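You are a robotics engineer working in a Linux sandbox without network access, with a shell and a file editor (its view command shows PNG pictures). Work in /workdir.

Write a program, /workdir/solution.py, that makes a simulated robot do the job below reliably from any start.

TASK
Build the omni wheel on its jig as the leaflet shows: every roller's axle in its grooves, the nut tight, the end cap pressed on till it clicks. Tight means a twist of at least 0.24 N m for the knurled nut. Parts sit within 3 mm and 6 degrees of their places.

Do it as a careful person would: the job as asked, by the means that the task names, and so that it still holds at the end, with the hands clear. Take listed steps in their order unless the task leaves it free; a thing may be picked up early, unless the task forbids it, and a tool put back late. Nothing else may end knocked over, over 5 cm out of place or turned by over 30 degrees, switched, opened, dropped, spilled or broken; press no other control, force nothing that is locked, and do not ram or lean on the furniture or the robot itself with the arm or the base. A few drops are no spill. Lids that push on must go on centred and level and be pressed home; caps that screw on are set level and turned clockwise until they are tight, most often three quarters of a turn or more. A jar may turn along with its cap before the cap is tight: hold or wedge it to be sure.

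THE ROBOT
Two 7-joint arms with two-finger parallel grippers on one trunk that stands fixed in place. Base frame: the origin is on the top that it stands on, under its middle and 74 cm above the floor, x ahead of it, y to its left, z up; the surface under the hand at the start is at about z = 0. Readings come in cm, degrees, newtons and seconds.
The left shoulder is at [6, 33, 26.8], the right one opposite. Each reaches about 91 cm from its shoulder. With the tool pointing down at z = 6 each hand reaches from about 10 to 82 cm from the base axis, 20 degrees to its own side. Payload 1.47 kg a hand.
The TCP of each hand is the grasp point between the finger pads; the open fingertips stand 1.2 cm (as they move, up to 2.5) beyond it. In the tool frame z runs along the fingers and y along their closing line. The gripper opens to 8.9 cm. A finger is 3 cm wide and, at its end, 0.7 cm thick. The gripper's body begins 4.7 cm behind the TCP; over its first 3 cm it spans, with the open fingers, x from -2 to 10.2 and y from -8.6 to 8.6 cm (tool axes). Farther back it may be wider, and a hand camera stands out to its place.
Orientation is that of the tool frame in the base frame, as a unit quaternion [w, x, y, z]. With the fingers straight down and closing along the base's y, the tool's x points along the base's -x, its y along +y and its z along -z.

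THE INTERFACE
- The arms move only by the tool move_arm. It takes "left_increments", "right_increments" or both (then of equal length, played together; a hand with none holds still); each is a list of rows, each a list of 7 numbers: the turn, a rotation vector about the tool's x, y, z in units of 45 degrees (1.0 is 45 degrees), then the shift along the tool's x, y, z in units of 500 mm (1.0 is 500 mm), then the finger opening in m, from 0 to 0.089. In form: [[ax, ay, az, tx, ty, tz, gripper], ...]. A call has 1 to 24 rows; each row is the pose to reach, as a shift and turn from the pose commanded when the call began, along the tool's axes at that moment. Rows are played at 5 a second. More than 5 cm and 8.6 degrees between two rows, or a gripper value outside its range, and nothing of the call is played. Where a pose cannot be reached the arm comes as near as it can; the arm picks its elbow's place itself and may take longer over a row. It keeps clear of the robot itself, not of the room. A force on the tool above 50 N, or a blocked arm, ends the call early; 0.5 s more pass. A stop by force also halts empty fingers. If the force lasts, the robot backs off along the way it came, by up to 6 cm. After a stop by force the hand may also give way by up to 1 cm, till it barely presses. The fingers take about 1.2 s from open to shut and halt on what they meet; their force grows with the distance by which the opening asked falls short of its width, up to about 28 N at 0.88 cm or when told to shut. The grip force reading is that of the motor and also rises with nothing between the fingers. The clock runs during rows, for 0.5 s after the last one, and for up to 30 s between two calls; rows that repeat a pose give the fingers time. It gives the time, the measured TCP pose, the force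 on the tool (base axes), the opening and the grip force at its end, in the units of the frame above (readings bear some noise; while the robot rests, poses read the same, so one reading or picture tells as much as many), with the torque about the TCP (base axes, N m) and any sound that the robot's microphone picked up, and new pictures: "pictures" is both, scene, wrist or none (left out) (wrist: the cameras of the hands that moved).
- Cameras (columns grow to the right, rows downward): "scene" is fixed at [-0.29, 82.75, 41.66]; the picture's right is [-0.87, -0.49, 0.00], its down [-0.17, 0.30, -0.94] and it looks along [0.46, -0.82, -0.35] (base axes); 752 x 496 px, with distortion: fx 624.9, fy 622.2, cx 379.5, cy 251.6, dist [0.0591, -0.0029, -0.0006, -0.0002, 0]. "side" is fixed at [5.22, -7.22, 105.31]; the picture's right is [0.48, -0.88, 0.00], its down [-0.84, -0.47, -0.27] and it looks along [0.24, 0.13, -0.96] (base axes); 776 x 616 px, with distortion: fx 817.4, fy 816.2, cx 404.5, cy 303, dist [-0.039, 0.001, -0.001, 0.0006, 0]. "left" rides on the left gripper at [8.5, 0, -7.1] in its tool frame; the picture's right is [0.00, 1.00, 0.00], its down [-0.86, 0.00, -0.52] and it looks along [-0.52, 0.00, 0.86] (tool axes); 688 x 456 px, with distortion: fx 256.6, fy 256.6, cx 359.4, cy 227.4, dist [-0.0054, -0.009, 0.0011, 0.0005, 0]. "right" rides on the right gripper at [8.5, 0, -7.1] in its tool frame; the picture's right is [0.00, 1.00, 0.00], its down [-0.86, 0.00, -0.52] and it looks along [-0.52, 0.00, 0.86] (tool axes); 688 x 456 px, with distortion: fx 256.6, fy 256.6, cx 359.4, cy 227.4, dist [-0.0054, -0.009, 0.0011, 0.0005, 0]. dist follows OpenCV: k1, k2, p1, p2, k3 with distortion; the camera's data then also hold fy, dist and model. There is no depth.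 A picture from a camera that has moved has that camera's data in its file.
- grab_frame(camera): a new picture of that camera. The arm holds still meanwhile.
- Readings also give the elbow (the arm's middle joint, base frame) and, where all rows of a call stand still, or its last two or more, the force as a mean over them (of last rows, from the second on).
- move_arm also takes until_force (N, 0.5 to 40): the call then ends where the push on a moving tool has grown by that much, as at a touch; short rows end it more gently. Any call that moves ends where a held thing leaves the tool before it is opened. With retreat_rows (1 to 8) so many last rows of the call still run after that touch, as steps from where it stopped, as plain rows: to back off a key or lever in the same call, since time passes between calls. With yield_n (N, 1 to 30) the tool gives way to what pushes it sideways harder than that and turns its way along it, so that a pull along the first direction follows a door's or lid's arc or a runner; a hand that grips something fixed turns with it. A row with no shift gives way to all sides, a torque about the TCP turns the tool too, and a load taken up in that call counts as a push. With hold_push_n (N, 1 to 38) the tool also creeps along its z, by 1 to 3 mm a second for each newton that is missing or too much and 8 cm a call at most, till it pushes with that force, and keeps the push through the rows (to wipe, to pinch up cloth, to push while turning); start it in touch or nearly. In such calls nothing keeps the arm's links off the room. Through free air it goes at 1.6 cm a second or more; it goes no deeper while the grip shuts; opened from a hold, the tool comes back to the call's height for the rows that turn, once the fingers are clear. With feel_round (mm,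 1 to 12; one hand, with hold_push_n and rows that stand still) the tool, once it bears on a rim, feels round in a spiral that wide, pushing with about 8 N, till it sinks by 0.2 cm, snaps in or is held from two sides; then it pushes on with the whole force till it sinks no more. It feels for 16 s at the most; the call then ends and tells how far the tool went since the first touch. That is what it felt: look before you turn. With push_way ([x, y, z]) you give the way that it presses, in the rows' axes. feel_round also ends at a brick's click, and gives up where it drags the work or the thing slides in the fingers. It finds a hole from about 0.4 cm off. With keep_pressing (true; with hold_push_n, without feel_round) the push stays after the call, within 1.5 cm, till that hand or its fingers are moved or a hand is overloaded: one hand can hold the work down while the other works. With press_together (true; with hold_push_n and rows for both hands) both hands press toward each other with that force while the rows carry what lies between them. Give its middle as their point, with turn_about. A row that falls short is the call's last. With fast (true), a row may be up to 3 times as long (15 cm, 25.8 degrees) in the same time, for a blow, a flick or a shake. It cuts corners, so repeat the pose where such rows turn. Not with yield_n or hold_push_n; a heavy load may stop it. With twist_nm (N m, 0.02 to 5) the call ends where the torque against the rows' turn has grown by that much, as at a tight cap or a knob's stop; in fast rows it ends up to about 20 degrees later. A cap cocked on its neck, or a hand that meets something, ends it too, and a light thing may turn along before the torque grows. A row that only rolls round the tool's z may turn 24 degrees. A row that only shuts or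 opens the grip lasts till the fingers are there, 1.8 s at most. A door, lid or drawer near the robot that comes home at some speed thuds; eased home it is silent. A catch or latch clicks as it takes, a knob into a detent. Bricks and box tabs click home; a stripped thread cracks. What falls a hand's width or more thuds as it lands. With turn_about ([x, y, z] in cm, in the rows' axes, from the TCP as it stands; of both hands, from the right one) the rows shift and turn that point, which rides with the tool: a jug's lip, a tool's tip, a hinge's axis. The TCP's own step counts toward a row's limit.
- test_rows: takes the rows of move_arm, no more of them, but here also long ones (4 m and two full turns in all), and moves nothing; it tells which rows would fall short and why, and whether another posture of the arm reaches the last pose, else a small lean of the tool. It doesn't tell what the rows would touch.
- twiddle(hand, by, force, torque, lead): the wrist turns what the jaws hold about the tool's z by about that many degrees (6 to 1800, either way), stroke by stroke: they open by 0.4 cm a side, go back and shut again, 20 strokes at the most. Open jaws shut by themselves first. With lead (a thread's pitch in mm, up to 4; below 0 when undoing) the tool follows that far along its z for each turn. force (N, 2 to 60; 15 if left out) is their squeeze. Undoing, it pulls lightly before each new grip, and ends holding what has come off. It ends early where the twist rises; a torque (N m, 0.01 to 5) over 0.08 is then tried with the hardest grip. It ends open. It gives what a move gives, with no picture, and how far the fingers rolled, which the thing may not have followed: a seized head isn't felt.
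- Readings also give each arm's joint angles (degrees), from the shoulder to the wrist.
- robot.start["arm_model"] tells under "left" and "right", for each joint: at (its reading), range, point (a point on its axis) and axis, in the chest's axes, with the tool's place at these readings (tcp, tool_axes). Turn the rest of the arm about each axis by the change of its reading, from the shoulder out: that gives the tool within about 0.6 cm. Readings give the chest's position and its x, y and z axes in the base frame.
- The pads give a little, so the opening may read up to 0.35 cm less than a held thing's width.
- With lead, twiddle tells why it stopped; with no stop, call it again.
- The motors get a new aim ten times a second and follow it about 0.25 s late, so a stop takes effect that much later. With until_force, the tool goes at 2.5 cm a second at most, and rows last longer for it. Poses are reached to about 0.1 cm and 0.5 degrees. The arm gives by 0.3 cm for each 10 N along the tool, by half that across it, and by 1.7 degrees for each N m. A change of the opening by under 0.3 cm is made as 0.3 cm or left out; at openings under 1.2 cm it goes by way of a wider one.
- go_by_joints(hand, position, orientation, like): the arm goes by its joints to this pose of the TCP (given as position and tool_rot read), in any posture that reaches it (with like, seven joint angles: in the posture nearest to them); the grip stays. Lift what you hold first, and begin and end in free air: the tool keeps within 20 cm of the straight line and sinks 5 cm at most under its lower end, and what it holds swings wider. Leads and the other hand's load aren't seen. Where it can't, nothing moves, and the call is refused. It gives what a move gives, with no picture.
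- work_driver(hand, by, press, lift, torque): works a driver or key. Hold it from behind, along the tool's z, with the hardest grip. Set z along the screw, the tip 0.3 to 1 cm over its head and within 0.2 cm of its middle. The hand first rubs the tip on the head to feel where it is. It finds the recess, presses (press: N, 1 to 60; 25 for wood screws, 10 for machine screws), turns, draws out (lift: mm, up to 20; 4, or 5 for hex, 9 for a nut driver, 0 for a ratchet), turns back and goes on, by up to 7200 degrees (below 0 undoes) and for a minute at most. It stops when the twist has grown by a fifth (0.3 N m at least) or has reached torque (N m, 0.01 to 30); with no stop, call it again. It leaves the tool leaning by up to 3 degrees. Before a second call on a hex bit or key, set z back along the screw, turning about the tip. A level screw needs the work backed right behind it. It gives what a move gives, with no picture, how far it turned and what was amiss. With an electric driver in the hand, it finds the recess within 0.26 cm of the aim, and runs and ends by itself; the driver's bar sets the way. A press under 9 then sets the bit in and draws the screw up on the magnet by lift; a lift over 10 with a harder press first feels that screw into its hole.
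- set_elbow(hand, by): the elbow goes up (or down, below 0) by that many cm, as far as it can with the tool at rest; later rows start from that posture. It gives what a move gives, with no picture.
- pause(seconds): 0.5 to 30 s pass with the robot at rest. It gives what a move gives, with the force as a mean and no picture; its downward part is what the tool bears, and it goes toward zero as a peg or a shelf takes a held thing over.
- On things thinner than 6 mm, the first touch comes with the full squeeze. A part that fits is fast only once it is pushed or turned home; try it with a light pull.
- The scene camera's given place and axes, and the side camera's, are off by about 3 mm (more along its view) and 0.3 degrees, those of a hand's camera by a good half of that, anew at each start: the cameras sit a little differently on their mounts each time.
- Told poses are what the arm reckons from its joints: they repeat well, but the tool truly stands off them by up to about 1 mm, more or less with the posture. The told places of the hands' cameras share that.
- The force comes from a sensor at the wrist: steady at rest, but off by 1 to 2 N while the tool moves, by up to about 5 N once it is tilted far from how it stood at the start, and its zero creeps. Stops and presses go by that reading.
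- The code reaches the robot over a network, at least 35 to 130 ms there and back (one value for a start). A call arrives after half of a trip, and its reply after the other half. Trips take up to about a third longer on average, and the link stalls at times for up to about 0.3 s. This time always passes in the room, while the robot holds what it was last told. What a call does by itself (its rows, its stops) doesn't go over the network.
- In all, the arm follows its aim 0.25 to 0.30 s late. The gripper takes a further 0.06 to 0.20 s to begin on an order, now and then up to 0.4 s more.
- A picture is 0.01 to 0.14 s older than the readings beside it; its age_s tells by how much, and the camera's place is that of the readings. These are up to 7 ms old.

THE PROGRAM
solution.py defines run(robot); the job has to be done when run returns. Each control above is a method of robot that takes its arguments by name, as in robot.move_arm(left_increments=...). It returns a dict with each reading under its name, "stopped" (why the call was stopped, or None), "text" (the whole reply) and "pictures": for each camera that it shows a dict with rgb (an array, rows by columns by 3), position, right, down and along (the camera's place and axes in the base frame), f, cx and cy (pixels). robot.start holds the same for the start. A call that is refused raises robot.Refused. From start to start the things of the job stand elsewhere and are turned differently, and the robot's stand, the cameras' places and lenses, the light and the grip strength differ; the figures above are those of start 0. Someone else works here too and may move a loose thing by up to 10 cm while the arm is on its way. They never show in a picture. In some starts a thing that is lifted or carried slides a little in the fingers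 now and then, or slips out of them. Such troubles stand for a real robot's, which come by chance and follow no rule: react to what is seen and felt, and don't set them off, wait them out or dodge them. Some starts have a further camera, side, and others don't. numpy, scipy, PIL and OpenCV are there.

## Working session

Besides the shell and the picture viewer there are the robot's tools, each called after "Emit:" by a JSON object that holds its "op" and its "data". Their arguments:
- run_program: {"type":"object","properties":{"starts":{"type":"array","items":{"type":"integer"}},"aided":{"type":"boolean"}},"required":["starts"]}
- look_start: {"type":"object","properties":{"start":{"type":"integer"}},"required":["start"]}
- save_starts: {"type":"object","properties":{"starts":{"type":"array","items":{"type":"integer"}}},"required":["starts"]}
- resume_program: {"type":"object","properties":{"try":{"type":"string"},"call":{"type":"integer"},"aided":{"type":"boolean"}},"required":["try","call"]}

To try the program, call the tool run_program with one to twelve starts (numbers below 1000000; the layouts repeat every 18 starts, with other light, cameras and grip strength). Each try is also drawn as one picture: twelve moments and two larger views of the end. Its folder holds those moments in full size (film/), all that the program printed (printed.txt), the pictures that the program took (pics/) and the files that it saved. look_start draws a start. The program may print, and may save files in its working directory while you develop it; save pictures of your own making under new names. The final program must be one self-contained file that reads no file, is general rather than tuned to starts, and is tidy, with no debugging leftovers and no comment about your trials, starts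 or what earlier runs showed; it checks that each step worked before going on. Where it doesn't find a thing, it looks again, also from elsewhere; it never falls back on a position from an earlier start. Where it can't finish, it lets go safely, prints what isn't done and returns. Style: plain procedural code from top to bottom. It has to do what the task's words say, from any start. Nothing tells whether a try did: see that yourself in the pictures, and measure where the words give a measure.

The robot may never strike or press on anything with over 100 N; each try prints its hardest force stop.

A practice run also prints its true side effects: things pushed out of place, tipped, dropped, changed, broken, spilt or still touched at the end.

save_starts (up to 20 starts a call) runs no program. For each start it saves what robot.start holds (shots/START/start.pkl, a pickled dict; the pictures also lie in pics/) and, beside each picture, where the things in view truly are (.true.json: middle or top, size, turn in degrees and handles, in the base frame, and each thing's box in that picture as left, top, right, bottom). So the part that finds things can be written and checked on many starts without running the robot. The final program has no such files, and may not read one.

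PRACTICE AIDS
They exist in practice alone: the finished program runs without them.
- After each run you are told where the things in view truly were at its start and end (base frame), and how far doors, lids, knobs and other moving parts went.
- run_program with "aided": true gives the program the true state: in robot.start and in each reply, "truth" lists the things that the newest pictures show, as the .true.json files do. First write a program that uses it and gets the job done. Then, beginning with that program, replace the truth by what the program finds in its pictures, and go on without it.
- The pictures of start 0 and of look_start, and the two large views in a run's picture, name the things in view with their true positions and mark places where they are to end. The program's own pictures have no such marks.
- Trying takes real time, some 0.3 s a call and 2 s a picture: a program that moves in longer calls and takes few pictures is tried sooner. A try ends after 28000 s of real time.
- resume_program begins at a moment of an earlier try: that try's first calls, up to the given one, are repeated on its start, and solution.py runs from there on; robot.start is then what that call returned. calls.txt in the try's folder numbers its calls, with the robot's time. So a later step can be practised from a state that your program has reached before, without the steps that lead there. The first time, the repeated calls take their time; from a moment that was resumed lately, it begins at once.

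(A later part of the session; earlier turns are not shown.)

Emit:
{"op": "run_program", "data": {"starts": [236,237,238,239,240,241,242,243,244,245], "aided": true}}

```text
start 236: the program ran to its end; ended at 1511 s after 757 calls; force stops 0; side effects: none; picture: runs/045_start236/film.png
truly, at the start (base frame, cm): drive hub middle [12.4, 20.0, 4.5], turned -24.0 degrees; inner spider middle [16.0, -11.1, 0.8], turned -34.0 degrees; middle spider middle [40.5, -9.5, 1.5], turned -90.0 degrees; outer spider middle [24.8, -33.1, 0.5], turned -27.0 degrees; clamp washer middle [42.6, 22.8, 1.2], turned -81.0 degrees; roller middle [33.7, 2.5, 2.2], turned 106.0 degrees; roller middle [42.8, 10.9, 1.4], turned -169.0 degrees; roller middle [15.7, 12.5, 1.4], turned 72.0 degrees; roller middle [22.0, 21.7, 2.0], turned -87.0 degrees; roller middle [38.1, 14.1, 1.4], turned 58.0 degrees; roller middle [34.8, 30.3, 2.0], turned -98.0 degrees; roller middle [25.4, 9.8, 2.2], turned 147.0 degrees; roller middle [33.6, 21.2, 2.0], turned -98.0 degrees; knurled nut middle [43.0, 35.2, 0.7], turned -97.0 degrees; end cap middle [39.7, 2.6, 0.8], turned -81.0 degrees; leaflet middle [58.4, 5.5, 13.3], turned -90.0 degrees
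truly, at the end (base frame, cm): drive hub middle [29.0, 5.5, 7.3], turned 90.0 degrees; inner spider middle [29.0, 5.5, 4.2], turned 0.0 degrees; middle spider middle [29.0, 5.5, 6.5], turned -90.0 degrees; outer spider middle [29.0, 5.5, 8.4], turned 0.0 degrees; clamp washer middle [29.1, 5.5, 9.1], turned 121.0 degrees; roller middle [24.2, 5.5, 4.9], turned 180.0 degrees; roller middle [29.1, 0.6, 4.9], turned 90.0 degrees; roller middle [33.9, 5.5, 4.9], turned 0.0 degrees; roller middle [25.6, 9.0, 7.8], turned -45.0 degrees; roller middle [29.0, 10.3, 4.9], turned 90.0 degrees; roller middle [25.6, 2.1, 7.8], turned -135.0 degrees; roller middle [32.5, 2.1, 7.8], turned -45.0 degrees; roller middle [32.5, 9.0, 7.8], turned -135.0 degrees; knurled nut middle [29.0, 5.5, 10.0], turned 40.0 degrees; end cap middle [29.0, 5.5, 11.8], turned -82.0 degrees; roller holder middle [34.5, 28.0, 1.1], turned -98.0 degrees
The roller has slipped out of the fingers; looking for it.
The nut has slipped out of the fingers; looking for it.
The wheel is built.

start 237: the program ran to its end; ended at 1575 s after 745 calls; force stops 0; side effects: none; picture: runs/045_start237/film.png
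truly, at the start (base frame, cm): drive hub middle [42.2, 12.0, 4.5], turned 8.0 degrees; inner spider middle [19.2, -14.8, 0.8], turned -87.0 degrees; middle spider middle [38.1, -7.5, 1.5], turned -75.0 degrees; outer spider middle [37.4, -28.8, 0.5], turned -21.0 degrees; clamp washer middle [44.6, 19.2, 1.2], turned -93.0 degrees; roller middle [24.5, 32.9, 2.0], turned -90.0 degrees; roller middle [15.3, 13.8, 1.4], turned -3.0 degrees; roller middle [24.5, 23.7, 2.0], turned -90.0 degrees; roller middle [21.2, -5.4, 1.4], turned 57.0 degrees; roller middle [34.3, 12.1, 1.8], turned 177.0 degrees; roller middle [35.6, 31.2, 2.0], turned -95.0 degrees; roller middle [14.9, -3.9, 1.4], turned 62.0 degrees; roller middle [24.6, 13.5, 1.4], turned -78.0 degrees; knurled nut middle [44.4, 25.5, 0.7], turned -89.0 degrees; end cap middle [9.1, 15.2, 0.8], turned 89.0 degrees; leaflet middle [58.4, 5.5, 13.3], turned -90.0 degrees
truly, at the end (base frame, cm): drive hub middle [29.0, 5.5, 7.3], turned -2.0 degrees; inner spider middle [29.0, 5.5, 4.2], turned -92.0 degrees; middle spider middle [29.0, 5.5, 6.5], turned -92.0 degrees; outer spider middle [29.0, 5.5, 8.4], turned -2.0 degrees; clamp washer middle [28.9, 5.5, 9.1], turned -77.0 degrees; roller middle [32.4, 2.0, 7.8], turned -47.0 degrees; roller middle [24.2, 5.7, 4.9], turned 178.0 degrees; roller middle [32.6, 8.8, 7.8], turned -137.0 degrees; roller middle [33.9, 5.4, 4.9], turned 178.0 degrees; roller middle [29.3, 10.3, 4.9], turned -92.0 degrees; roller middle [25.5, 2.2, 7.8], turned -137.0 degrees; roller middle [28.9, 0.6, 4.9], turned 88.0 degrees; roller middle [25.8, 9.1, 7.8], turned -48.0 degrees; knurled nut middle [29.0, 5.5, 10.0], turned -168.0 degrees; end cap middle [29.0, 5.5,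 11.8], turned -83.0 degrees; roller holder middle [35.4, 28.9, 1.1], turned -95.0 degrees
The roller has slipped out of the fingers; looking for it.
The cap has slipped out of the fingers; looking for it.
The wheel is built.

start 238: the program ran to its end; ended at 1137 s after 595 calls; force stops 0; side effects: none; picture: runs/045_start238/film.png
truly, at the start (base frame, cm): drive hub middle [42.4, 18.7, 4.5], turned -87.0 degrees; inner spider middle [26.3, -11.7, 0.8], turned -93.0 degrees; middle spider middle [40.5, -9.5, 1.5], turned -90.0 degrees; outer spider middle [18.9, -31.0, 0.5], turned 81.0 degrees; clamp washer middle [41.7, 26.3, 1.2], turned -85.0 degrees; roller middle [37.1, 9.5, 1.4], turned -125.0 degrees; roller middle [9.0, 16.2, 1.4], turned -54.0 degrees; roller middle [16.5, 1.4, 1.4], turned -77.0 degrees; roller middle [33.6, -5.2, 1.4], turned 99.0 degrees; roller middle [34.1, 31.9, 2.0], turned -88.0 degrees; roller middle [34.3, 27.4, 2.0], turned -88.0 degrees; roller middle [34.4, 22.8, 2.0], turned -88.0 degrees; roller middle [27.9, 10.4, 2.2], turned 67.0 degrees; knurled nut middle [41.2, 38.0, 0.7], turned -88.0 degrees; end cap middle [16.9, 6.5, 0.8], turned 51.0 degrees; leaflet middle [58.1, 5.0, 13.3], turned -90.0 degrees
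truly, at the end (base frame, cm): drive hub middle [29.0, 5.5, 7.3], turned -90.0 degrees; inner spider middle [29.0, 5.4, 4.2], turned -90.0 degrees; middle spider middle [29.0, 5.4, 6.5], turned -91.0 degrees; outer spider middle [29.0, 5.5, 8.4], turned 89.0 degrees; clamp washer middle [28.9, 5.5, 9.1], turned -156.0 degrees; roller middle [24.2, 5.5, 4.9], turned 179.0 degrees; roller middle [25.7, 9.0, 7.8], turned -46.0 degrees; roller middle [29.1, 10.3, 4.9], turned -91.0 degrees; roller middle [25.5, 2.1, 7.8], turned -136.0 degrees; roller middle [32.3, 2.0, 7.8], turned -46.0 degrees; roller middle [32.5, 8.8, 7.8], turned 44.0 degrees; roller middle [33.9, 5.4, 4.9], turned 179.0 degrees; roller middle [29.0, 0.6, 4.9], turned 89.0 degrees; knurled nut middle [29.0, 5.5, 10.0], turned -163.0 degrees; end cap middle [29.0, 5.5, 11.8], turned 50.0 degrees; roller holder middle [34.3, 25.0, 1.1], turned -89.0 degrees
The roller has slipped out of the fingers; looking for it.
The wheel is built.

start 239: the program ran to its end; ended at 2638 s after 1155 calls; force stops 0; side effects: none; picture: runs/045_start239/film.png
truly, at the start (base frame, cm): drive hub middle [16.4, 4.0, 4.5], turned -76.0 degrees; inner spider middle [20.1, -14.0, 0.8], turned 168.0 degrees; middle spider middle [39.1, -13.6, 1.5], turned -93.0 degrees; outer spider middle [34.1, -35.3, 0.5], turned -95.0 degrees; clamp washer middle [43.7, 21.6, 1.2], turned -121.0 degrees; roller middle [26.2, 35.9, 2.0], turned -100.0 degrees; roller middle [25.4, 31.4, 2.0], turned -100.0 degrees; roller middle [39.5, 10.7, 1.4], turned 15.0 degrees; roller middle [16.3, 12.1, 1.4], turned -127.0 degrees; roller middle [34.5, 32.9, 2.0], turned -90.0 degrees; roller middle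 [12.0, 22.8, 1.4], turned 169.0 degrees; roller middle [29.3, -2.4, 1.4], turned 150.0 degrees; roller middle [40.8, -0.7, 1.4], turned 95.0 degrees; knurled nut middle [48.2, 33.1, 0.7], turned -54.0 degrees; end cap middle [19.8, -1.7, 0.8], turned -17.0 degrees; roller holder middle [34.5, 26.0, 1.1], turned -90.0 degrees
truly, at the end (base frame, cm): drive hub middle [29.0, 5.5, 7.3], turned -93.0 degrees; inner spider middle [29.0, 5.5, 4.2], turned 177.0 degrees; middle spider middle [29.0, 5.5, 6.5], turned -93.0 degrees; outer spider middle [29.0, 5.5, 8.4], turned -3.0 degrees; clamp washer middle [29.1, 5.5, 9.1], turned -7.0 degrees; roller middle [32.3, 2.0, 7.8], turned -49.0 degrees; roller middle [33.9, 5.2, 4.9], turned 177.0 degrees; roller middle [28.8, 0.6, 4.9], turned 87.0 degrees; roller middle [24.2, 5.7, 4.9], turned -3.0 degrees; roller middle [25.4, 2.2, 7.8], turned 42.0 degrees; roller middle [32.6, 8.8, 7.8], turned -138.0 degrees; roller middle [25.8, 9.2, 7.8], turned 132.0 degrees; roller middle [29.2, 10.3, 4.9], turned 87.0 degrees; knurled nut middle [29.0, 5.5, 10.0], turned -137.0 degrees; end cap middle [-3.3, -7.5, 1.1], turned -163.0 degrees; roller holder middle [34.5, 26.0, 1.1], turned -90.0 degrees
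The inner spider has slipped out of the fingers; looking for it.
The cap has slipped out of the fingers; looking for it.
The cap has slipped out of the fingers; looking for it.
The cap has slipped out of the fingers; looking for it.
The cap has slipped out of the fingers; looking for it.
The cap has slipped out of the fingers; looking for it.
The cap has slipped out of the fingers; looking for it.
Stopped: the cap could not be built in
Not built in: cap

start 240: the program ran to its end; ended at 1140 s after 569 calls; force stops 0; side effects: none; picture: runs/045_start240/film.png
truly, at the start (base frame, cm): drive hub middle [41.3, -7.1, 4.5], turned 114.0 degrees; inner spider middle [10.4, -18.4, 0.8], turned -94.0 degrees; middle spider middle [36.2, -20.0, 1.5], turned -110.0 degrees; outer spider middle [32.7, -45.6, 0.5], turned -10.0 degrees; clamp washer middle [44.8, 13.5, 1.2], turned -78.0 degrees; roller middle [12.0, -4.5, 1.4], turned 140.0 degrees; roller middle [24.5, 18.3, 2.0], turned -90.0 degrees; roller middle [36.8, 1.4, 1.4], turned -15.0 degrees; roller middle [25.5, -9.0, 2.2], turned 95.0 degrees; roller middle [33.2, 23.7, 2.0], turned -87.0 degrees; roller middle [14.4, 17.8, 1.4], turned -78.0 degrees; roller middle [33.6, 14.5, 2.0], turned -87.0 degrees; roller middle [14.5, 3.0, 1.4], turned -66.0 degrees; knurled nut middle [42.4, -0.3, 0.7], turned -176.0 degrees; end cap middle [30.7, 2.8, 0.8], turned -69.0 degrees; leaflet middle [58.4, -4.5, 13.3], turned -90.0 degrees
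truly, at the end (base frame, cm): drive hub middle [29.0, -4.5, 7.3], turned 90.0 degrees; inner spider middle [29.0, -4.5, 4.2], turned -1.0 degrees; middle spider middle [29.0, -4.5, 6.5], turned -91.0 degrees; outer spider middle [29.0, -4.5, 8.4], turned 179.0 degrees; clamp washer middle [29.1, -4.5, 9.1], turned 105.0 degrees; roller middle [32.5, -1.2, 7.8], turned 44.0 degrees; roller middle [25.6, -1.1, 7.8], turned -46.0 degrees; roller middle [24.2, -4.5, 4.9], turned -1.0 degrees; roller middle [33.9, -4.6, 4.9], turned 179.0 degrees; roller middle [32.4, -8.0, 7.8], turned -46.0 degrees; roller middle [25.5, -7.9, 7.8], turned 44.0 degrees; roller middle [29.1, 0.3, 4.9], turned -91.0 degrees; roller middle [29.0, -9.3, 4.9], turned -91.0 degrees; knurled nut middle [29.0, -4.5, 10.0], turned 153.0 degrees; end cap middle [29.0, -4.5, 11.8], turned -24.0 degrees; roller holder middle [33.5, 16.8, 1.1], turned -87.0 degrees
The roller has slipped out of the fingers; looking for it.
The wheel is built.

start 241: the program ran to its end; ended at 1209 s after 604 calls; force stops 0; side effects: none; picture: runs/045_start241/film.png
truly, at the start (base frame, cm): drive hub middle [39.7, 2.9, 4.5], turned 81.0 degrees; inner spider middle [18.3, -5.5, 0.8], turned -17.0 degrees; middle spider middle [40.0, -11.9, 1.5], turned -88.0 degrees; outer spider middle [47.0, -28.8, 0.5], turned -63.0 degrees; clamp washer middle [42.8, 26.4, 1.2], turned -101.0 degrees; roller middle [6.8, 15.8, 1.4], turned 111.0 degrees; roller middle [24.9, 29.8, 2.0], turned -91.0 degrees; roller middle [24.8, 25.2, 2.0], turned -91.0 degrees; roller middle [25.1, 12.8, 1.4], turned -91.0 degrees; roller middle [41.1, 13.1, 1.4], turned 82.0 degrees; roller middle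 [32.5, 12.8, 1.4], turned -101.0 degrees; roller middle [22.3, 10.6, 1.7], turned -93.0 degrees; roller middle [15.0, 6.0, 1.4], turned -158.0 degrees; knurled nut middle [42.2, 34.9, 0.7], turned -63.0 degrees; end cap middle [44.7, -2.6, 0.8], turned -95.0 degrees; washer rest middle [42.8, 26.4, 0.9], turned -101.0 degrees
truly, at the end (base frame, cm): drive hub middle [29.0, 5.5, 7.3], turned 89.0 degrees; inner spider middle [29.0, 5.4, 4.2], turned -2.0 degrees; middle spider middle [29.0, 5.5, 6.5], turned -92.0 degrees; outer spider middle [29.0, 5.5, 8.4], turned -2.0 degrees; clamp washer middle [29.0, 5.4, 9.1], turned -80.0 degrees; roller middle [32.4, 1.9, 7.8], turned 133.0 degrees; roller middle [25.7, 9.0, 7.8], turned -46.0 degrees; roller middle [33.9, 5.3, 4.9], turned 179.0 degrees; roller middle [25.5, 2.2, 7.8], turned -137.0 degrees; roller middle [24.2, 5.6, 4.9], turned -1.0 degrees; roller middle [28.9, 0.6, 4.9], turned -92.0 degrees; roller middle [32.6, 8.8, 7.8], turned 43.0 degrees; roller middle [29.2, 10.3, 4.9], turned -92.0 degrees; knurled nut middle [29.0, 5.5, 10.0], turned -119.0 degrees; end cap middle [29.0, 5.5, 11.8], turned -97.0 degrees; roller holder middle [34.5, 26.0, 1.1], turned -90.0 degrees
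The wheel is built.

start 242: the program ran to its end; ended at 1400 s after 682 calls; force stops 0; side effects: none; picture: runs/045_start242/film.png
truly, at the start (base frame, cm): drive hub middle [38.4, -0.5, 4.5], turned -89.0 degrees; inner spider middle [19.5, -25.0, 0.8], turned -45.0 degrees; middle spider middle [35.3, -24.2, 1.5], turned -88.0 degrees; outer spider middle [20.0, -44.1, 0.5], turned 20.0 degrees; clamp washer middle [38.7, 9.0, 1.2], turned -81.0 degrees; roller middle [21.9, 0.0, 1.4], turned 102.0 degrees; roller middle [8.2, 9.5, 1.4], turned -26.0 degrees; roller middle [9.4, -5.4, 1.4], turned 152.0 degrees; roller middle [7.0, -10.7, 1.4], turned -113.0 degrees; roller middle [30.6, 17.6, 2.0], turned -89.0 degrees; roller middle [38.2, -14.4, 1.4], turned 102.0 degrees; roller middle [30.1, 2.9, 1.9], turned -9.0 degrees; roller middle [10.4, -0.5, 1.4], turned -36.0 degrees; knurled nut middle [33.6, -6.9, 0.7], turned 21.0 degrees; end cap middle [39.9, -9.3, 0.8], turned -138.0 degrees; washer rest middle [38.7, 9.0, 0.9], turned -81.0 degrees
truly, at the end (base frame, cm): drive hub middle [24.0, -9.5, 7.3], turned -90.0 degrees; inner spider middle [24.0, -9.5, 4.2], turned -1.0 degrees; middle spider middle [24.0, -9.5, 6.5], turned -91.0 degrees; outer spider middle [24.0, -9.5, 8.4], turned 178.0 degrees; clamp washer middle [24.0, -9.4, 9.1], turned -109.0 degrees; roller middle [27.5, -6.2, 7.8], turned -136.0 degrees; roller middle [20.5, -12.9, 7.8], turned -137.0 degrees; roller middle [27.3, -13.0, 7.8], turned 134.0 degrees; roller middle [19.1, -9.5, 4.9], turned 179.0 degrees; roller middle [23.8, -14.4, 4.9], turned -91.0 degrees; roller middle [24.0, -4.7, 4.9], turned 89.0 degrees; roller middle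 [28.9, -9.6, 4.9], turned -1.0 degrees; roller middle [20.6, -6.0, 7.8], turned 134.0 degrees; knurled nut middle [24.0, -9.5, 10.0], turned 1.0 degrees; end cap middle [24.0, -9.5, 11.8], turned -139.0 degrees; leaflet middle [53.0, -15.3, 13.3], turned -90.0 degrees
The roller has slipped out of the fingers; looking for it.
The roller has slipped out of the fingers; looking for it.
The wheel is built.

start 243: the program ran to its end; ended at 1089 s after 538 calls; force stops 0; side effects: none; picture: runs/045_start243/film.png
truly, at the start (base frame, cm): drive hub middle [43.8, 15.2, 4.5], turned -98.0 degrees; inner spider middle [22.8, -11.8, 0.8], turned -49.0 degrees; middle spider middle [40.5, -9.5, 1.5], turned -90.0 degrees; outer spider middle [33.9, -30.4, 0.5], turned -135.0 degrees; clamp washer middle [42.8, 28.8, 1.2], turned -102.0 degrees; roller middle [34.2, 8.1, 2.2], turned -9.0 degrees; roller middle [23.0, 28.8, 2.0], turned -84.0 degrees; roller middle [9.4, 16.3, 1.4], turned -137.0 degrees; roller middle [24.1, 19.7, 2.0], turned -84.0 degrees; roller middle [35.4, 36.5, 2.0], turned -91.0 degrees; roller middle [35.3, 31.9, 2.0], turned -91.0 degrees; roller middle [21.4, 11.5, 1.4], turned -156.0 degrees; roller middle [35.8, 15.4, 1.4], turned 102.0 degrees; knurled nut middle [43.1, 6.0, 0.7], turned 16.0 degrees; end cap middle [21.7, 1.9, 0.8], turned -121.0 degrees; leaflet middle [58.0, 11.2, 13.3], turned -91.0 degrees
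truly, at the end (base frame, cm): drive hub middle [29.0, 5.5, 7.3], turned -89.0 degrees; inner spider middle [29.0, 5.5, 4.2], turned 0.0 degrees; middle spider middle [29.0, 5.5, 6.5], turned -91.0 degrees; outer spider middle [29.0, 5.5, 8.4], turned -1.0 degrees; clamp washer middle [29.1, 5.5, 9.1], turned -116.0 degrees; roller middle [29.0, 0.6, 4.9], turned -90.0 degrees; roller middle [25.6, 9.0, 7.8], turned -46.0 degrees; roller middle [32.5, 8.9, 7.8], turned -136.0 degrees; roller middle [33.9, 5.4, 4.9], turned -180.0 degrees; roller middle [32.5, 2.0, 7.8], turned -46.0 degrees; roller middle [25.6, 2.2, 7.8], turned -136.0 degrees; roller middle [29.0, 10.4, 4.9], turned -90.0 degrees; roller middle [24.2, 5.6, 4.9], turned 0.0 degrees; knurled nut middle [29.0, 5.5, 10.0], turned -39.0 degrees; end cap middle [29.0, 5.5, 11.8], turned -121.0 degrees; roller holder middle [35.2, 29.7, 1.1], turned -91.0 degrees
The wheel is built.

start 244: the program ran to its end; ended at 3231 s after 1507 calls; force stops 0; side effects: none; picture: runs/045_start244/film.png
truly, at the start (base frame, cm): drive hub middle [9.1, 11.0, 4.5], turned 2.0 degrees; inner spider middle [16.3, -8.3, 0.8], turned -73.0 degrees; middle spider middle [38.3, -6.1, 1.5], turned -109.0 degrees; outer spider middle [28.7, -29.2, 0.5], turned -147.0 degrees; clamp washer middle [44.2, 27.1, 1.2], turned -90.0 degrees; roller middle [23.2, 30.2, 2.0], turned -89.0 degrees; roller middle [17.3, 3.5, 1.4], turned -78.0 degrees; roller middle [42.8, 9.6, 1.4], turned -102.0 degrees; roller middle [23.4, 16.4, 2.0], turned -89.0 degrees; roller middle [29.3, 10.0, 2.2], turned -105.0 degrees; roller middle [34.5, 28.1, 2.0], turned -86.0 degrees; roller middle [34.9,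 23.5, 2.0], turned -86.0 degrees; roller middle [35.2, 18.9, 2.0], turned -86.0 degrees; knurled nut middle [14.1, 17.8, 0.7], turned 16.0 degrees; end cap middle [36.4, 11.8, 0.8], turned 70.0 degrees; roller holder middle [34.7, 25.8, 1.1], turned -86.0 degrees
truly, at the end (base frame, cm): drive hub middle [31.6, -8.1, 4.5], turned 123.0 degrees; inner spider middle [31.6, -8.2, 1.5], turned 33.0 degrees; middle spider middle [27.2, -7.5, 5.3], turned 12.0 degrees; outer spider middle [28.7, -29.2, 0.5], turned -147.0 degrees; clamp washer middle [44.2, 27.1, 1.2], turned -90.0 degrees; roller middle [23.1, 20.0, 1.9], turned -123.0 degrees; roller middle [34.2, -7.3, 3.5], turned -133.0 degrees; roller middle [47.0, 6.5, 1.4], turned 178.0 degrees; roller middle [27.6, -10.8, 1.9], turned 150.0 degrees; roller middle [32.6, 5.2, 2.2], turned 10.0 degrees; roller middle [8.2, -17.0, 1.4], turned -119.0 degrees; roller middle [35.7, -5.5, 1.9], turned -146.0 degrees; roller middle [42.4, 7.8, 1.4], turned 5.0 degrees; knurled nut middle [14.1, 17.8, 0.7], turned 16.0 degrees; end cap middle [36.4, 11.8, 0.8], turned 70.0 degrees; roller holder middle [34.7, 25.8, 1.1], turned -86.0 degrees
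The roller has slipped out of the fingers; looking for it.
The roller has slipped out of the fingers; looking for it.
The middle spider has slipped out of the fingers; looking for it.
The roller has slipped out of the fingers; looking for it.
The roller has slipped out of the fingers; looking for it.
The roller has slipped out of the fingers; looking for it.
The roller has slipped out of the fingers; looking for it.

start 245: the program ran to its end; ended at 1116 s after 541 calls; force stops 0; side effects: none; picture: runs/045_start245/film.png
truly, at the start (base frame, cm): drive hub middle [43.7, 15.7, 4.5], turned -79.0 degrees; inner spider middle [14.2, -3.7, 0.8], turned -156.0 degrees; middle spider middle [38.8, -10.1, 1.5], turned -77.0 degrees; outer spider middle [23.1, -26.2, 0.5], turned 169.0 degrees; clamp washer middle [43.6, 23.5, 1.2], turned -100.0 degrees; roller middle [18.5, 7.9, 1.4], turned 95.0 degrees; roller middle [24.5, 24.4, 1.9], turned 127.0 degrees; roller middle [21.7, 13.5, 1.4], turned -113.0 degrees; roller middle [43.0, 7.0, 1.4], turned -4.0 degrees; roller middle [34.1, 34.6, 2.0], turned -94.0 degrees; roller middle [33.1, 24.1, 1.9], turned -147.0 degrees; roller middle [26.7, -4.1, 1.4], turned 164.0 degrees; roller middle [5.5, 13.6, 1.4], turned 0.0 degrees; knurled nut middle [41.8, 33.8, 0.7], turned -116.0 degrees; end cap middle [32.6, 15.0, 0.8], turned -143.0 degrees; leaflet middle [58.4, 5.5, 13.3], turned -90.0 degrees
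truly, at the end (base frame, cm): drive hub middle [29.0, 5.5, 7.3], turned -89.0 degrees; inner spider middle [29.0, 5.5, 4.2], turned -90.0 degrees; middle spider middle [29.0, 5.5, 6.5], turned 0.0 degrees; outer spider middle [29.0, 5.4, 8.4], turned 180.0 degrees; clamp washer middle [29.0, 5.4, 9.1], turned -90.0 degrees; roller middle [24.1, 5.5, 4.9], turned -180.0 degrees; roller middle [32.5, 2.1, 7.8], turned 135.0 degrees; roller middle [29.0, 0.6, 4.9], turned 90.0 degrees; roller middle [33.8, 5.5, 4.9], turned 0.0 degrees; roller middle [25.6, 2.1, 7.8], turned -135.0 degrees; roller middle [32.5, 8.9, 7.8], turned -135.0 degrees; roller middle [29.0, 10.3, 4.9], turned -90.0 degrees; roller middle [25.6, 8.9, 7.8], turned 135.0 degrees; knurled nut middle [29.0, 5.5, 10.0], turned 171.0 degrees; end cap middle [29.0, 5.5, 11.8], turned -144.0 degrees; roller holder middle [33.6, 27.7, 1.1], turned -94.0 degrees
The washer has slipped out of the fingers; looking for it.
The wheel is built.
```

```bash
cd /workdir; python3 dev/ev.py '045_start244' | cut -c1-230 | head -90
```

```text
== 045_start244
94 wiggle to 1.44 F [-1.1, -0.7, 5.9] M [-0.07, 0.11, 0.01] w 2.20
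97 feel to 0.11 F [0.5, 0.3, 0.8] M [-0.03, -0.02, 0.0] w 2.20
205 NOTE FORCED DROP roller [25.34 5.89 20.12]
206 move_arm stopped=None | heard: thud
207 LOST roller (17.58 4.17 20.05 y167.7 t0.9)
243 NOTE FORCED DROP roller [28.43 11.3 19.94]
245 LOST roller (23.05 5.33 19.96 y4.4 t0.3)
293 wiggle to 0.57 F [-1.1, 0.6, 3.6] M [-0.12, -0.21, -0.07] w 2.76
296 feel to 0.03 F [-1.7, 0.3, -0.1] M [-0.08, -0.17, -0.06] w 2.76
357 NOTE FORCED DROP middle spider [36.01 -3.27 19.98]
359 LOST middle spider (31.07 2.93 20.01 y-153.3 t179.7)
451 placed [-0.04 -0.04 0.01 -0. -0.1 0.48] merit 0.37 | true-est [-0.06 0.02 0.04] dyaw -0.2 tilt 125
451 NOTE not seated
487 set down [0.07 -0.04 3.11 0.12 -0.1 0.35] F [0.1, -0.1, 0.1] M [-0.03, 0.04, 0.0] w 2.76
512 pick (34.00 -8.00 1.39 y0.0 t0.0) -> (34.29 -7.97 2.50 y-1.9 t21.3) merit 0.24 | true-est [-0.19 0.17 1.8] dyaw 4.9 tilt 26
512 LOST roller (34.29 -7.97 2.50 y-1.9 t21.3)
551 set down [0.07 -0.06 5.7 -0.34 0.49 -0.15] F [0.0, 0.0, 1.2] M [-0.03, 0.06, 0.0] w 2.76
561 pick (34.00 -8.00 1.39 y0.0 t0.0) -> (34.23 -7.92 2.30 y-1.9 t7.5) merit 0.21 | true-est [-0.13 0.02 2.] dyaw 5.9 tilt 26
597 NOTE FORCED DROP roller [26.7 12.49 19.99]
598 move_arm stopped=None | heard: thud
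692 NOTE bad grip
721 wiggle to 0.98 F [0.3, 0.3, 3.4] M [-0.04, 0.09, 0.0] w 4.80
724 feel to 1.00 F [1.9, 0.0, -1.2] M [-0.02, 0.08, -0.01] w 4.80
801 go_by_joints stopped=None | heard: thud
804 set down [0.02 -0.13 6.03 -0.66 0.21 -0.07] F [0.3, -0.1, -0.2] M [-0.05, 0.11, -0.01] w 4.80
814 placed [-0.15 0.06 -0.57 -0. 0.03 -3.27] merit 0.12 | true-est [-2.61 -7.18 -2.88] dyaw 18.5 tilt 75
814 NOTE not seated
821 placed [-0.09 0.24 -0.47 -0. 0.2 0.18] merit 0.02 | true-est [-4.88 -4.41 -2.18] dyaw 40.0 tilt 175
821 NOTE not seated
857 NOTE plan anew [0.11 0.06 -0.15 -0.19 -2.21 -0.54] -0.06
866 NOTE not reached [-0.25 -0.68 2.5 -0.37 0.12 -0.18] F [-0.6, -0.4, 0.4] M [-0.04, -0.08, 0.0] w 7.60
875 pick (31.19 -1.92 1.36 y173.2 t-6.0) -> (31.14 -1.91 1.37 y174.1 t-5.5) merit 0.38 | true-est [0.06 -0.09 0.03] dyaw 18.9 tilt 75
899 move_arm stopped=None | heard: thud
909 travel: detour left [39.1 -48.2 -27.1 133.9 -19.9 91.2 -160.1]
1448 NOTE plan anew [0.1 0.11 0.41 -3.32 11.87 -4.2] 1.85
   repeats: {'wiggletoF[,,]M[,,]w': 8, 'feeltoF[,,]M[,,]w': 8, 'NOTEFORCEDDROProller[]': 6, 'move_armstopped=None|h': 5, 'LOSTroller(yt)': 13, 'placed[]merit|trueest[': 12, 'NOTEnotseated': 12, 'pick(yt)>(yt)merit|tru': 7, 'travel
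```

```bash
cd /workdir && python3 dev/ev.py '045_start239' | cut -c1-230 | head -90
```

```text
== 045_start239
127 NOTE FORCED DROP inner spider [24.31 -4.71 20.05]
128 move_arm stopped=None | heard: thud
129 LOST inner spider (27.63 2.56 20.01 y-101.8 t179.7)
147 NOTE not reached [0.04 0.02 0.49 0.16 0.13 0.23] F [0.1, 0.2, 0.0] M [-0.03, 0.02, 0.01] w 6.40
155 NOTE not reached [-0.08 -0.04 0.36 -0.23 -0.14 0.11] F [0.0, -0.3, -0.2] M [0.04, 0.0, -0.01] w 6.44
326 grip [0. 0.01 0.28 0.06 0.14 0.19] merit 0.82 0 | true-est [0.02 0.05 0.02] dyaw -0.2 tilt 0
555 placed [0.03 0.02 0.04 -0.11 0.05 15.18] merit 0.68 | true-est [0.04 -0.09 -0.04] dyaw 29.9 tilt 0
563 pick (19.75 -1.71 0.00 y0.0 t0.0) -> (19.75 -1.72 0.00 y0.0 t0.0) merit 0.00 | true-est [-0.25 -6.98 -0.] dyaw 37.0 tilt 0
563 LOST cap (19.75 -1.72 0.00 y0.0 t0.0)
583 go_by_joints stopped=stopped (left hand): the held thing left the tool; the commanded pose is now the measured one | heard: thud | stopped (left hand): the held thing left the tool; the 
588 LOST cap (27.26 1.44 20.26 y167.4 t179.4)
597 travel: detour left [39.1 -48.4 -27.1 133.9 -20. 91.2 -160.]
610 REFUSED go_by_joints it found no way there; nothing moved
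627 move_arm stopped=stopped in row 3 (right hand): the held thing left the tool; the commanded pose is now the measured one
627 LOST cap (34.04 -7.95 13.58 y-164.9 t179.7)
693 NOTE FORCED DROP cap [32.12 -3.76 19.98]
694 move_arm stopped=None | heard: thud
716 grip [-0.03 0.03 -0.03 0.15 4.21 -0.46] merit 0.54 0 | true-est [-0.54 -0.03 -0.02] dyaw -32.5 tilt 180
747 grip [0.42 0.01 -0.61 -0.36 -6.54 -0.56] merit 0.54 5 | true-est [0.07 0.01 -0.43] dyaw -33.2 tilt 173
762 set down [0.03 -0.01 0.79 -0.03 -0.08 0.1] F [0.0, -0.4, 0.6] M [0.1, 0.02, -0.02] w 2.16
811 set down [-0. 0.01 0.39 -0.18 -0.12 -0.01] F [0.2, -0.9, 0.0] M [0.12, 0.03, 0.0] w 2.16
825 NOTE FORCED DROP cap [31.05 0.18 19.97]
850 set down [-0.01 0. 0.43 -0.08 0.36 -0.18] F [0.0, 0.1, 1.4] M [-0.02, 0.01, 0.0] w 2.04
924 NOTE plan anew [0.07 0.1 -0.08 -7.37 4.41 -12.09] 2.0
934 NOTE plan anew [0.06 -0.01 -0.05 -1.89 -4.07 -38.59] 1.87
961 pick (34.00 -8.00 2.11 y-168.8 t96.2) -> (33.72 -8.17 1.04 y-171.3 t99.4) merit 0.41 | true-est [0.09 -0.19 0.19] dyaw 2.3 tilt 87
961 NOTE plan anew [-0.28 -0.17 -1.07 -4.64 5.09 -0.08] 2.0
981 pick (35.47 -7.41 0.00 y0.0 t0.0) -> (35.89 -7.61 0.42 y-4.3 t31.6) merit 0.44 | true-est [0. 0.06 -0.] dyaw 19.3 tilt 87
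1000 move_arm stopped=None | left hand out of reach, approached as far as the arm can: row 4 (row 4: the arm is stretched; short by 1.5 cm and 0.0 degrees)
1084 NOTE FORCED DROP cap [32.42 -3.65 19.95]
1085 move_arm stopped=None | heard: thud
   repeats: {'move_armstopped=None|h': 4, 'grip[]merit|trueest[]d': 8, 'pick(yt)>(yt)merit|tru': 6, 'LOSTcap(yt)': 9, 'travel:detourleft[]': 8, 'REFUSEDgo_by_jointsitf': 3, 'NOTEFORCEDDROPcap[]': 4, 'setdown[]F[,,]M[,,]w': 6, 'NOT
```

```bash
cd /workdir && W=200 python3 dev/ev.py 045_start244 430 500 | grep -v "detect\|turn in seat" | cut -c1-200; echo ...; W=200 python3 dev/ev.py 045_start244 680 812 | grep -v "detect\|turn in seat" | cut -c1-200
```

```text
== 045_start244
430 wheel [-0.07 -0.02 0.] top [-0.05 -0.01 1.62] | true-est [0.02 -0.04 -0.02] dyaw 0.0 tilt 0
430 placed [0.03 -0.01 -0.01 -0. 0.96 0.39] merit 0.54 | true-est [-0.02 0.06 0.06] dyaw -0.3 tilt 129
437 wheel [0.03 0.03 0.] top [0.03 0.03 -0.06] | true-est [-0.01 -0.07 -0.02] dyaw 0.1 tilt 0
437 placed [-0.01 -0. -0.01 -0. 1.86 0.52] merit 0.61 | true-est [-0.06 -0.01 0.06] dyaw -0.4 tilt 49
444 wheel [-0.05 0.01 -0.] top [-0.05 0.01 -0.02] | true-est [0.04 -0.08 -0.02] dyaw 0.1 tilt 0
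444 placed [-0.01 -0.04 0.05 -0. 1.7 0.55] merit 0.57 | true-est [0.02 -0.03 0.] dyaw 0.6 tilt 79
451 wheel [-0. -0.03 -0.] top [-0.01 -0.03 -0.15] | true-est [0.05 -0.05 -0.03] dyaw 0.3 tilt 0
451 placed [-0.04 -0.04 0.01 -0. -0.1 0.48] merit 0.37 | true-est [-0.06 0.02 0.04] dyaw -0.2 tilt 125
451 NOTE not seated
465 accept roller (24.32 5.72 2.06 y38.0 t2.3) 0.56
465 plan roller (24.32 5.72 2.06 y38.0 t2.3) cost 400 None None
465 drag roller (24.32 5.72 2.06 y38.0 t2.3) [4. 0. 0.] gap 0.10
465 plan roller (24.32 5.72 2.06 y38.0 t2.3) cost 400 None None
465 drag roller (24.32 5.72 2.06 y38.0 t2.3) [4. 0. 0.] gap 0.10
465 plan roller (24.32 5.72 2.06 y38.0 t2.3) cost 400 None None
465 drag roller (24.32 5.72 2.06 y38.0 t2.3) [4. 0. 0.] gap 0.10
465 plan roller (24.32 5.72 2.06 y38.0 t2.3) cost 400 None None
465 drag roller (24.32 5.72 2.06 y38.0 t2.3) [4. 0. 0.] gap 0.10
465 plan roller (24.32 5.72 2.06 y38.0 t2.3) cost 400 None None
465 drag roller (24.32 5.72 2.06 y38.0 t2.3) [4. 0. 0.] gap 0.10
465 plan roller (7.20 6.36 1.35 y171.9 t2.0) cost 65 left (([-1. , -0. , 1.7]), ([180., 30., 0.]), 4.35, 'POOR')
465 plan roller (34.48 28.11 1.90 y3.8 t5.2) cost 12 left (([0. , 0. , 1.8]), ([-0., 0., -0.]), 4.35, '')
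472 pick (34.48 28.11 1.90 y3.8 t5.2) -> (34.55 28.13 1.89 y4.4 t0.1) merit 0.73 | true-est [-0.05 -0.03 0.11] dyaw -0.4 tilt 0
475 gripped F [0.2, -0.2, 0.4] M [-0.04, 0.04, 0.0] w 2.76 28.1 [0.02 -0.06 -0.03 0.12 -0.22 -0.14]
480 grip [-0.03 0.04 0.01 -0. -0.68 -0.29] merit 0.59 0 | true-est [-0.02 -0.06 -0.] dyaw 0.4 tilt 31
480 wheel [0.01 0.01 0.] top [-0.01 0.03 0.62] | true-est [-0.04 0.02 -0.03] dyaw -0.3 tilt 0
483 spot [34. -8. 1.39] cost 1
486 grip [-0.06 0.01 -0.01 -0. 0.01 -0.4] merit 0.61 0 | true-est [-0.08 -0.1 0.06] dyaw 0.6 tilt 8
487 set down [0.07 -0.04 3.11 0.12 -0.1 0.35] F [0.1, -0.1, 0.1] M [-0.03, 0.04, 0.0] w 2.76
491 aim left [0.02 0.02 0.15 0. -0.11 -0.03]
   repeats: {}
...
== 045_start244
686 accept middle spider (34.87 -6.43 0.00 y31.1 t0.0) 0.72
686 plan middle spider (34.87 -6.43 0.00 y31.1 t0.0) cost 9 right (([-0. , -0. , 3.8]), ([45., 0., 0.]), 6.44, '')
686 plan middle spider (34.87 -6.43 0.00 y31.1 t0.0) cost 9 right (([-0. , -0. , 3.8]), ([45., 0., 0.]), 6.44, '')
686 in the way? middle spider (34.87 -6.43 0.00 y31.1 t0.0) 9 9
686 plan middle spider (34.87 -6.43 0.00 y31.1 t0.0) cost 9 right (([-0. , -0. , 3.8]), ([45., 0., 0.]), 6.44, '')
689 pick (34.87 -6.43 0.00 y31.1 t0.0) -> (34.88 -6.39 0.00 y31.1 t0.0) merit 0.68 | true-est [-0.08 -0.01 0.04] dyaw -0.1 tilt 0
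692 gripped F [-1.6, 0.2, 0.6] M [-0.06, -0.17, 0.02] w 5.28 27.9 [-0.02 0. 0.06 0.16 -0.02 0.1]
692 NOTE bad grip
695 plan middle spider (34.88 -6.39 0.00 y31.1 t0.0) cost 9 left (([-0. , 0. , 3.8]), ([-45., 0., 0.]), 6.44, '')
698 aim left [0.08 0.06 0.11 0.13 0.1 0.01]
700 pick (34.88 -6.39 0.00 y31.1 t0.0) -> (34.86 -6.34 0.00 y31.2 t0.0) merit 0.66 | true-est [0.04 -0.06 0.04] dyaw -0.2 tilt 0
703 gripped F [-0.1, -0.3, 1.5] M [-0.09, 0.13, -0.03] w 4.80 28.0 [0.03 -0. 0.06 0.13 0.1 -0.06]
708 grip [-0.01 0.03 -0. 0.23 -0.05 -0.03] merit 0.66 0 | true-est [0.02 -0.08 -0.01] dyaw -0.1 tilt 0
708 wheel [-0.01 0.04 -0.] top [-0.01 0.03 -0.05] | true-est [0.03 -0. -0.03] dyaw -0.0 tilt 0
711 grip [-0. 0. -0. -0.01 -0.03 -0.01] merit 0.66 0 | true-est [0.03 -0.01 0.01] dyaw -0.1 tilt 0
711 wheel [-0.03 -0.01 0.] top [-0.03 -0.01 0.21] | true-est [0.06 0.01 -0.03] dyaw -0.3 tilt 0
713 miss [-0. -0.02 -0.03 0.26 0.29 0.2]
714 lowered to 3.02 False F [0.5, -0.3, -1.1] M [0.01, 0.11, 0.0] w 4.80
715 lowered to 1.21 False F [0.3, -0.2, -1.1] M [0.0, 0.08, 0.0] w 4.80
716 lowered to 1.00 True F [0.5, -0.3, -1.2] M [0.01, 0.1, 0.0] w 4.80
717 grip [0. -0. -0. 0.02 -0.01 0.01] merit 0.75 0 | true-est [0.04 0.02 -0.04] dyaw -0.1 tilt 0
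718 push to 0.98 F [-1.1, 1.5, 4.6] M [0.07, 0.15, -0.01] w 4.80
719 lowered to 0.99 True F [0.2, 0.1, 0.1] M [0.01, 0.1, -0.01] w 4.80
720 grip [-0. 0. -0. -0.02 -0.01 -0.03] merit 0.75 0 | true-est [0.02 -0.05 -0.02] dyaw -0.1 tilt 0
721 wiggle to 0.98 F [0.3, 0.3, 3.4] M [-0.04, 0.09, 0.0] w 4.80
722 lowered to 1.00 True F [0.5, -0.1, -0.7] M [-0.02, 0.11, -0.01] w 4.80
723 grip [0. -0. 0. -0.03 0.02 -0.] merit 0.76 0 | true-est [0.02 -0.02 -0.02] dyaw -0.2 tilt 0
724 move_arm stopped=stopped in row 4 (left hand): it sank and bears again, or is held from two sides; the commanded pose is now the measured one | the left tool went since the first touch: [-0.19, 0.
724 feel to 1.00 F [1.9, 0.0, -1.2] M [-0.02, 0.08, -0.01] w 4.80
725 lowered to 0.98 True F [1.7, -0.3, -1.5] M [-0.03, 0.09, -0.01] w 4.80
726 grip [0. 0. 0. 0.01 0.01 -0.] merit 0.75 0 | true-est [0.01 0.01 -0.01] dyaw 0.3 tilt 1
727 push to 0.96 F [1.8, 2.3, 4.3] M [0.06, 0.09, -0.01] w 4.80
728 lowered to 0.97 True F [1.1, 0.1, -0.1] M [0.0, 0.09, -0.01] w 4.80
729 grip [0. 0. 0. -0.01 0.02 0.01] merit 0.76 0 | true-est [-0. -0.07 -0.] dyaw 0.3 tilt 1
730 wiggle to 0.97 F [3.2, 0.0, 2.9] M [-0.05, 0.04, -0.04] w 4.80
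731 lowered to 0.98 True F [1.8, -0.1, -0.8] M [-0.03, 0.08, -0.01] w 4.80
732 grip [-0. 0. -0. 0.01 -0.02 -0.01] merit 0.76 0 | true-est [0.02 -0.01 -0.01] dyaw -0.5 tilt 1
733 move_arm stopped=None | the left tool went since the first touch: [-0.08, -0.08, 0.03]
733 feel to 1.00 F [7.6, 4.4, 5.3] M [0.11, -0.11, 0.0] w 4.80
734 lowered to 1.04 True F [1.9, 0.4, -0.9] M [0.0, 0.08, -0.01] w 4.80
735 grip [0. -0. -0. -0.02 0. 0.02] merit 0.77 0 | true-est [0.08 -0.04 0.03] dyaw -0.1 tilt 1
740 grip [-0. -0. 0. -0. 0.01 0.01] merit 0.66 0 | true-est [0.04 0.01 0.04] dyaw -0.2 tilt 0
740 wheel [0.01 -0. -0.] top [0.01 -0.02 -2.07] | true-est [-0.05 -0.07 -0.03] dyaw -0.2 tilt 0
743 grip [0. -0. 0. 0.01 0. -0.] merit 0.67 0 | true-est [0.04 -0.08 0.] dyaw -0.0 tilt 0
743 wheel [0.01 -0. 0.] top [-0.02 -0.01 0.02] | true-est [-0.03 -0.06 -0.03] dyaw -0.2 tilt 0
745 miss [0.01 0.04 -0.03 -0.17 -0.19 0.15]
746 lowered to 2.96 False F [0.4, -0.1, -1.1] M [-0.02, 0.09, 0.0] w 4.80
747 lowered to 1.24 False F [0.3, 0.0, -1.1] M [-0.04, 0.08, 0.0] w 4.80
748 lowered to 0.98 True F [-0.1, 0.3, 0.8] M [-0.04, 0.07, -0.01] w 4.80
749 grip [0. 0. -0. -0.01 -0.01 -0.01] merit 0.77 0 | true-est [0.05 -0.06 -0.01] dyaw -0.0 tilt 0
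750 push to 0.97 F [-1.4, 2.0, 5.4] M [-0.01, 0.09, -0.01] w 4.80
751 lowered to 0.98 True F [-0.3, 0.5, 1.2] M [-0.05, 0.06, -0.01] w 4.80
752 grip [0. -0. -0. 0.02 0. 0.01] merit 0.76 0 | true-est [0.04 -0.05 -0.01] dyaw -0.0 tilt 0
753 wiggle to 0.96 F [0.0, 0.1, 3.6] M [-0.04, 0.08, -0.01] w 4.80
754 lowered to 0.97 True F [0.3, 0.0, 1.5] M [-0.03, 0.07, 0.0] w 4.80
755 grip [-0. -0. 0. -0.01 -0.01 -0.01] merit 0.77 0 | true-est [0.07 -0.08 0.] dyaw -0.3 tilt 0
756 move_arm stopped=stopped in row 4 (left hand): it sank and bears again, or is held from two sides; the commanded pose is now the measured one | the left tool went since the first touch: [-0.2, -0.
756 feel to 1.00 F [1.7, 0.7, 1.0] M [0.0, 0.06, -0.01] w 4.80
757 lowered to 0.99 True F [0.9, 0.3, 1.0] M [0.0, 0.09, -0.01] w 4.80
758 grip [0. 0. -0. 0.01 0.02 -0.01] merit 0.77 0 | true-est [0.01 -0.05 -0.02] dyaw -0.1 tilt 1
759 push to 0.98 F [1.4, 1.6, 4.3] M [0.01, 0.07, -0.01] w 4.80
760 lowered to 0.99 True F [2.2, 0.5, 0.9] M [-0.02, 0.05, 0.0] w 4.80
761 grip [-0. 0. -0. -0.01 -0.01 -0.] merit 0.77 0 | true-est [0.03 -0.05 -0.02] dyaw -0.1 tilt 1
762 wiggle to 0.99 F [2.7, 1.1, 2.9] M [-0.01, 0.02, 0.01] w 4.80
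763 lowered to 0.99 True F [1.0, 0.2, 1.3] M [-0.02, 0.04, 0.01] w 4.80
764 grip [0. 0. -0. -0.02 -0. -0.01] merit 0.77 0 | true-est [0.02 -0.05 -0.02] dyaw 0.1 tilt 1
765 move_arm stopped=stopped in row 4 (left hand): it sank and bears again, or is held from two sides; the commanded pose is now the measured one | the left tool went since the first touch: [0.16, 0.1
765 feel to 0.99 F [-0.7, -0.8, 1.0] M [-0.01, 0.04, 0.0] w 4.80
766 lowered to 0.98 True F [-0.4, -0.2, 1.0] M [-0.01, 0.06, 0.01] w 4.80
767 grip [0. -0. -0. 0.01 0.01 0.02] merit 0.77 0 | true-est [0.07 -0.05 -0.01] dyaw 0.0 tilt 0
772 grip [-0. -0. 0. -0. 0.01 -0.01] merit 0.67 0 | true-est [0.02 0.01 0.05] dyaw -0.1 tilt 0
772 wheel [0.06 0.05 -0.] top [0.09 0.05 -0.42] | true-est [-0.02 -0.01 -0.03] dyaw 0.2 tilt 0
775 grip [-0. -0. -0. -0.01 -0.03 0.] merit 0.68 0 | true-est [0.04 -0.02 0.03] dyaw 0.4 tilt 0
775 wheel [-0.04 -0.02 0.] top [-0.03 -0.01 0.06] | true-est [0.01 0. -0.03] dyaw 0.2 tilt 0
777 miss [0.04 0. -0.02 -0.11 0.21 0.14]
778 lowered to 3.60 True F [0.6, -0.6, -0.2] M [0.02, 0.06, 0.0] w 4.80
779 grip [0. 0. -0. 0. 0.01 -0.01] merit 0.71 0 | true-est [0.07 0.02 -0.03] dyaw 0.3 tilt 0
780 push to 3.36 F [0.7, -0.2, -0.2] M [0.0, 0.08, -0.01] w 4.80
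781 lowered to 3.06 False F [0.6, -0.4, -0.6] M [-0.01, 0.09, 0.0] w 4.80
782 lowered to 2.39 True F [0.5, -0.4, -0.2] M [0.03, 0.1, 0.0] w 4.80
783 grip [0. 0. 0. -0.03 0.02 -0.02] merit 0.72 0 | true-est [0.07 -0. -0.02] dyaw 0.3 tilt 0
784 wiggle to 1.45 F [-0.3, 1.0, 3.6] M [0.21, 0.26, -0.02] w 4.80
785 lowered to 1.48 True F [0.7, -0.5, 0.4] M [0.04, 0.13, 0.01] w 4.80
786 grip [-0. 0. -0. 0.03 -0.03 0.01] merit 0.76 0 | true-est [0.03 -0.03 -0.01] dyaw 0.1 tilt 1
787 move_arm stopped=stopped in row 4 (left hand): it sank and bears again, or is held from two sides; the commanded pose is now the measured one | the left tool went since the first touch: [-0.1, -0.
787 feel to 1.02 F [1.1, 0.0, -1.7] M [-0.03, 0.09, -0.01] w 4.80
788 lowered to 1.03 True F [0.9, -0.3, -2.2] M [-0.05, 0.1, 0.0] w 4.80
789 grip [0. -0. -0. 0. 0.05 0.02] merit 0.74 0 | true-est [0.02 0.02 -0.05] dyaw -0.4 tilt 2
790 push to 1.02 F [0.2, 2.0, 4.3] M [0.06, 0.22, -0.04] w 4.80
791 lowered to 1.02 True F [-0.5, 0.5, 0.7] M [0.0, 0.24, -0.01] w 4.80
792 grip [-0. 0. 0. 0. -0.01 -0.] merit 0.75 0 | true-est [-0. 0.01 -0.04] dyaw -0.4 tilt 3
793 wiggle to 1.02 F [0.7, -0.1, 4.0] M [-0.01, 0.23, -0.04] w 4.80
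794 lowered to 1.02 True F [1.1, -1.1, -1.0] M [-0.08, 0.13, -0.01] w 4.80
795 grip [0. 0. -0. 0.01 0.01 -0.01] merit 0.75 0 | true-est [0.02 -0.03 -0.05] dyaw -0.5 tilt 2
796 move_arm stopped=None | the left tool went since the first touch: [-0.01, -0.29, -0.03]
796 feel to 0.98 F [1.3, 9.0, 6.5] M [0.27, 0.06, -0.02] w 4.80
797 lowered to 0.98 True F [0.9, 0.3, -1.8] M [-0.07, 0.06, -0.02] w 4.80
798 grip [-0. 0. -0. 0.03 0. 0.] merit 0.72 0 | true-est [0.01 -0.06 -0.01] dyaw -0.2 tilt 5
800 spot [30. -9. 0.] cost 1
801 go_by_joints stopped=None | heard: thud
801 aim left [-0.06 -0.12 0.08 0.12 -0.05 -0.03]
803 grip [0. -0. 0. 0.01 0.09 0.04] merit 0.58 0 | true-est [0.07 -0.03 -0.] dyaw 0.1 tilt 0
804 set down [0.02 -0.13 6.03 -0.66 0.21 -0.07] F [0.3, -0.1, -0.2] M [-0.05, 0.11, -0.01] w 4.80
   repeats: {}
```

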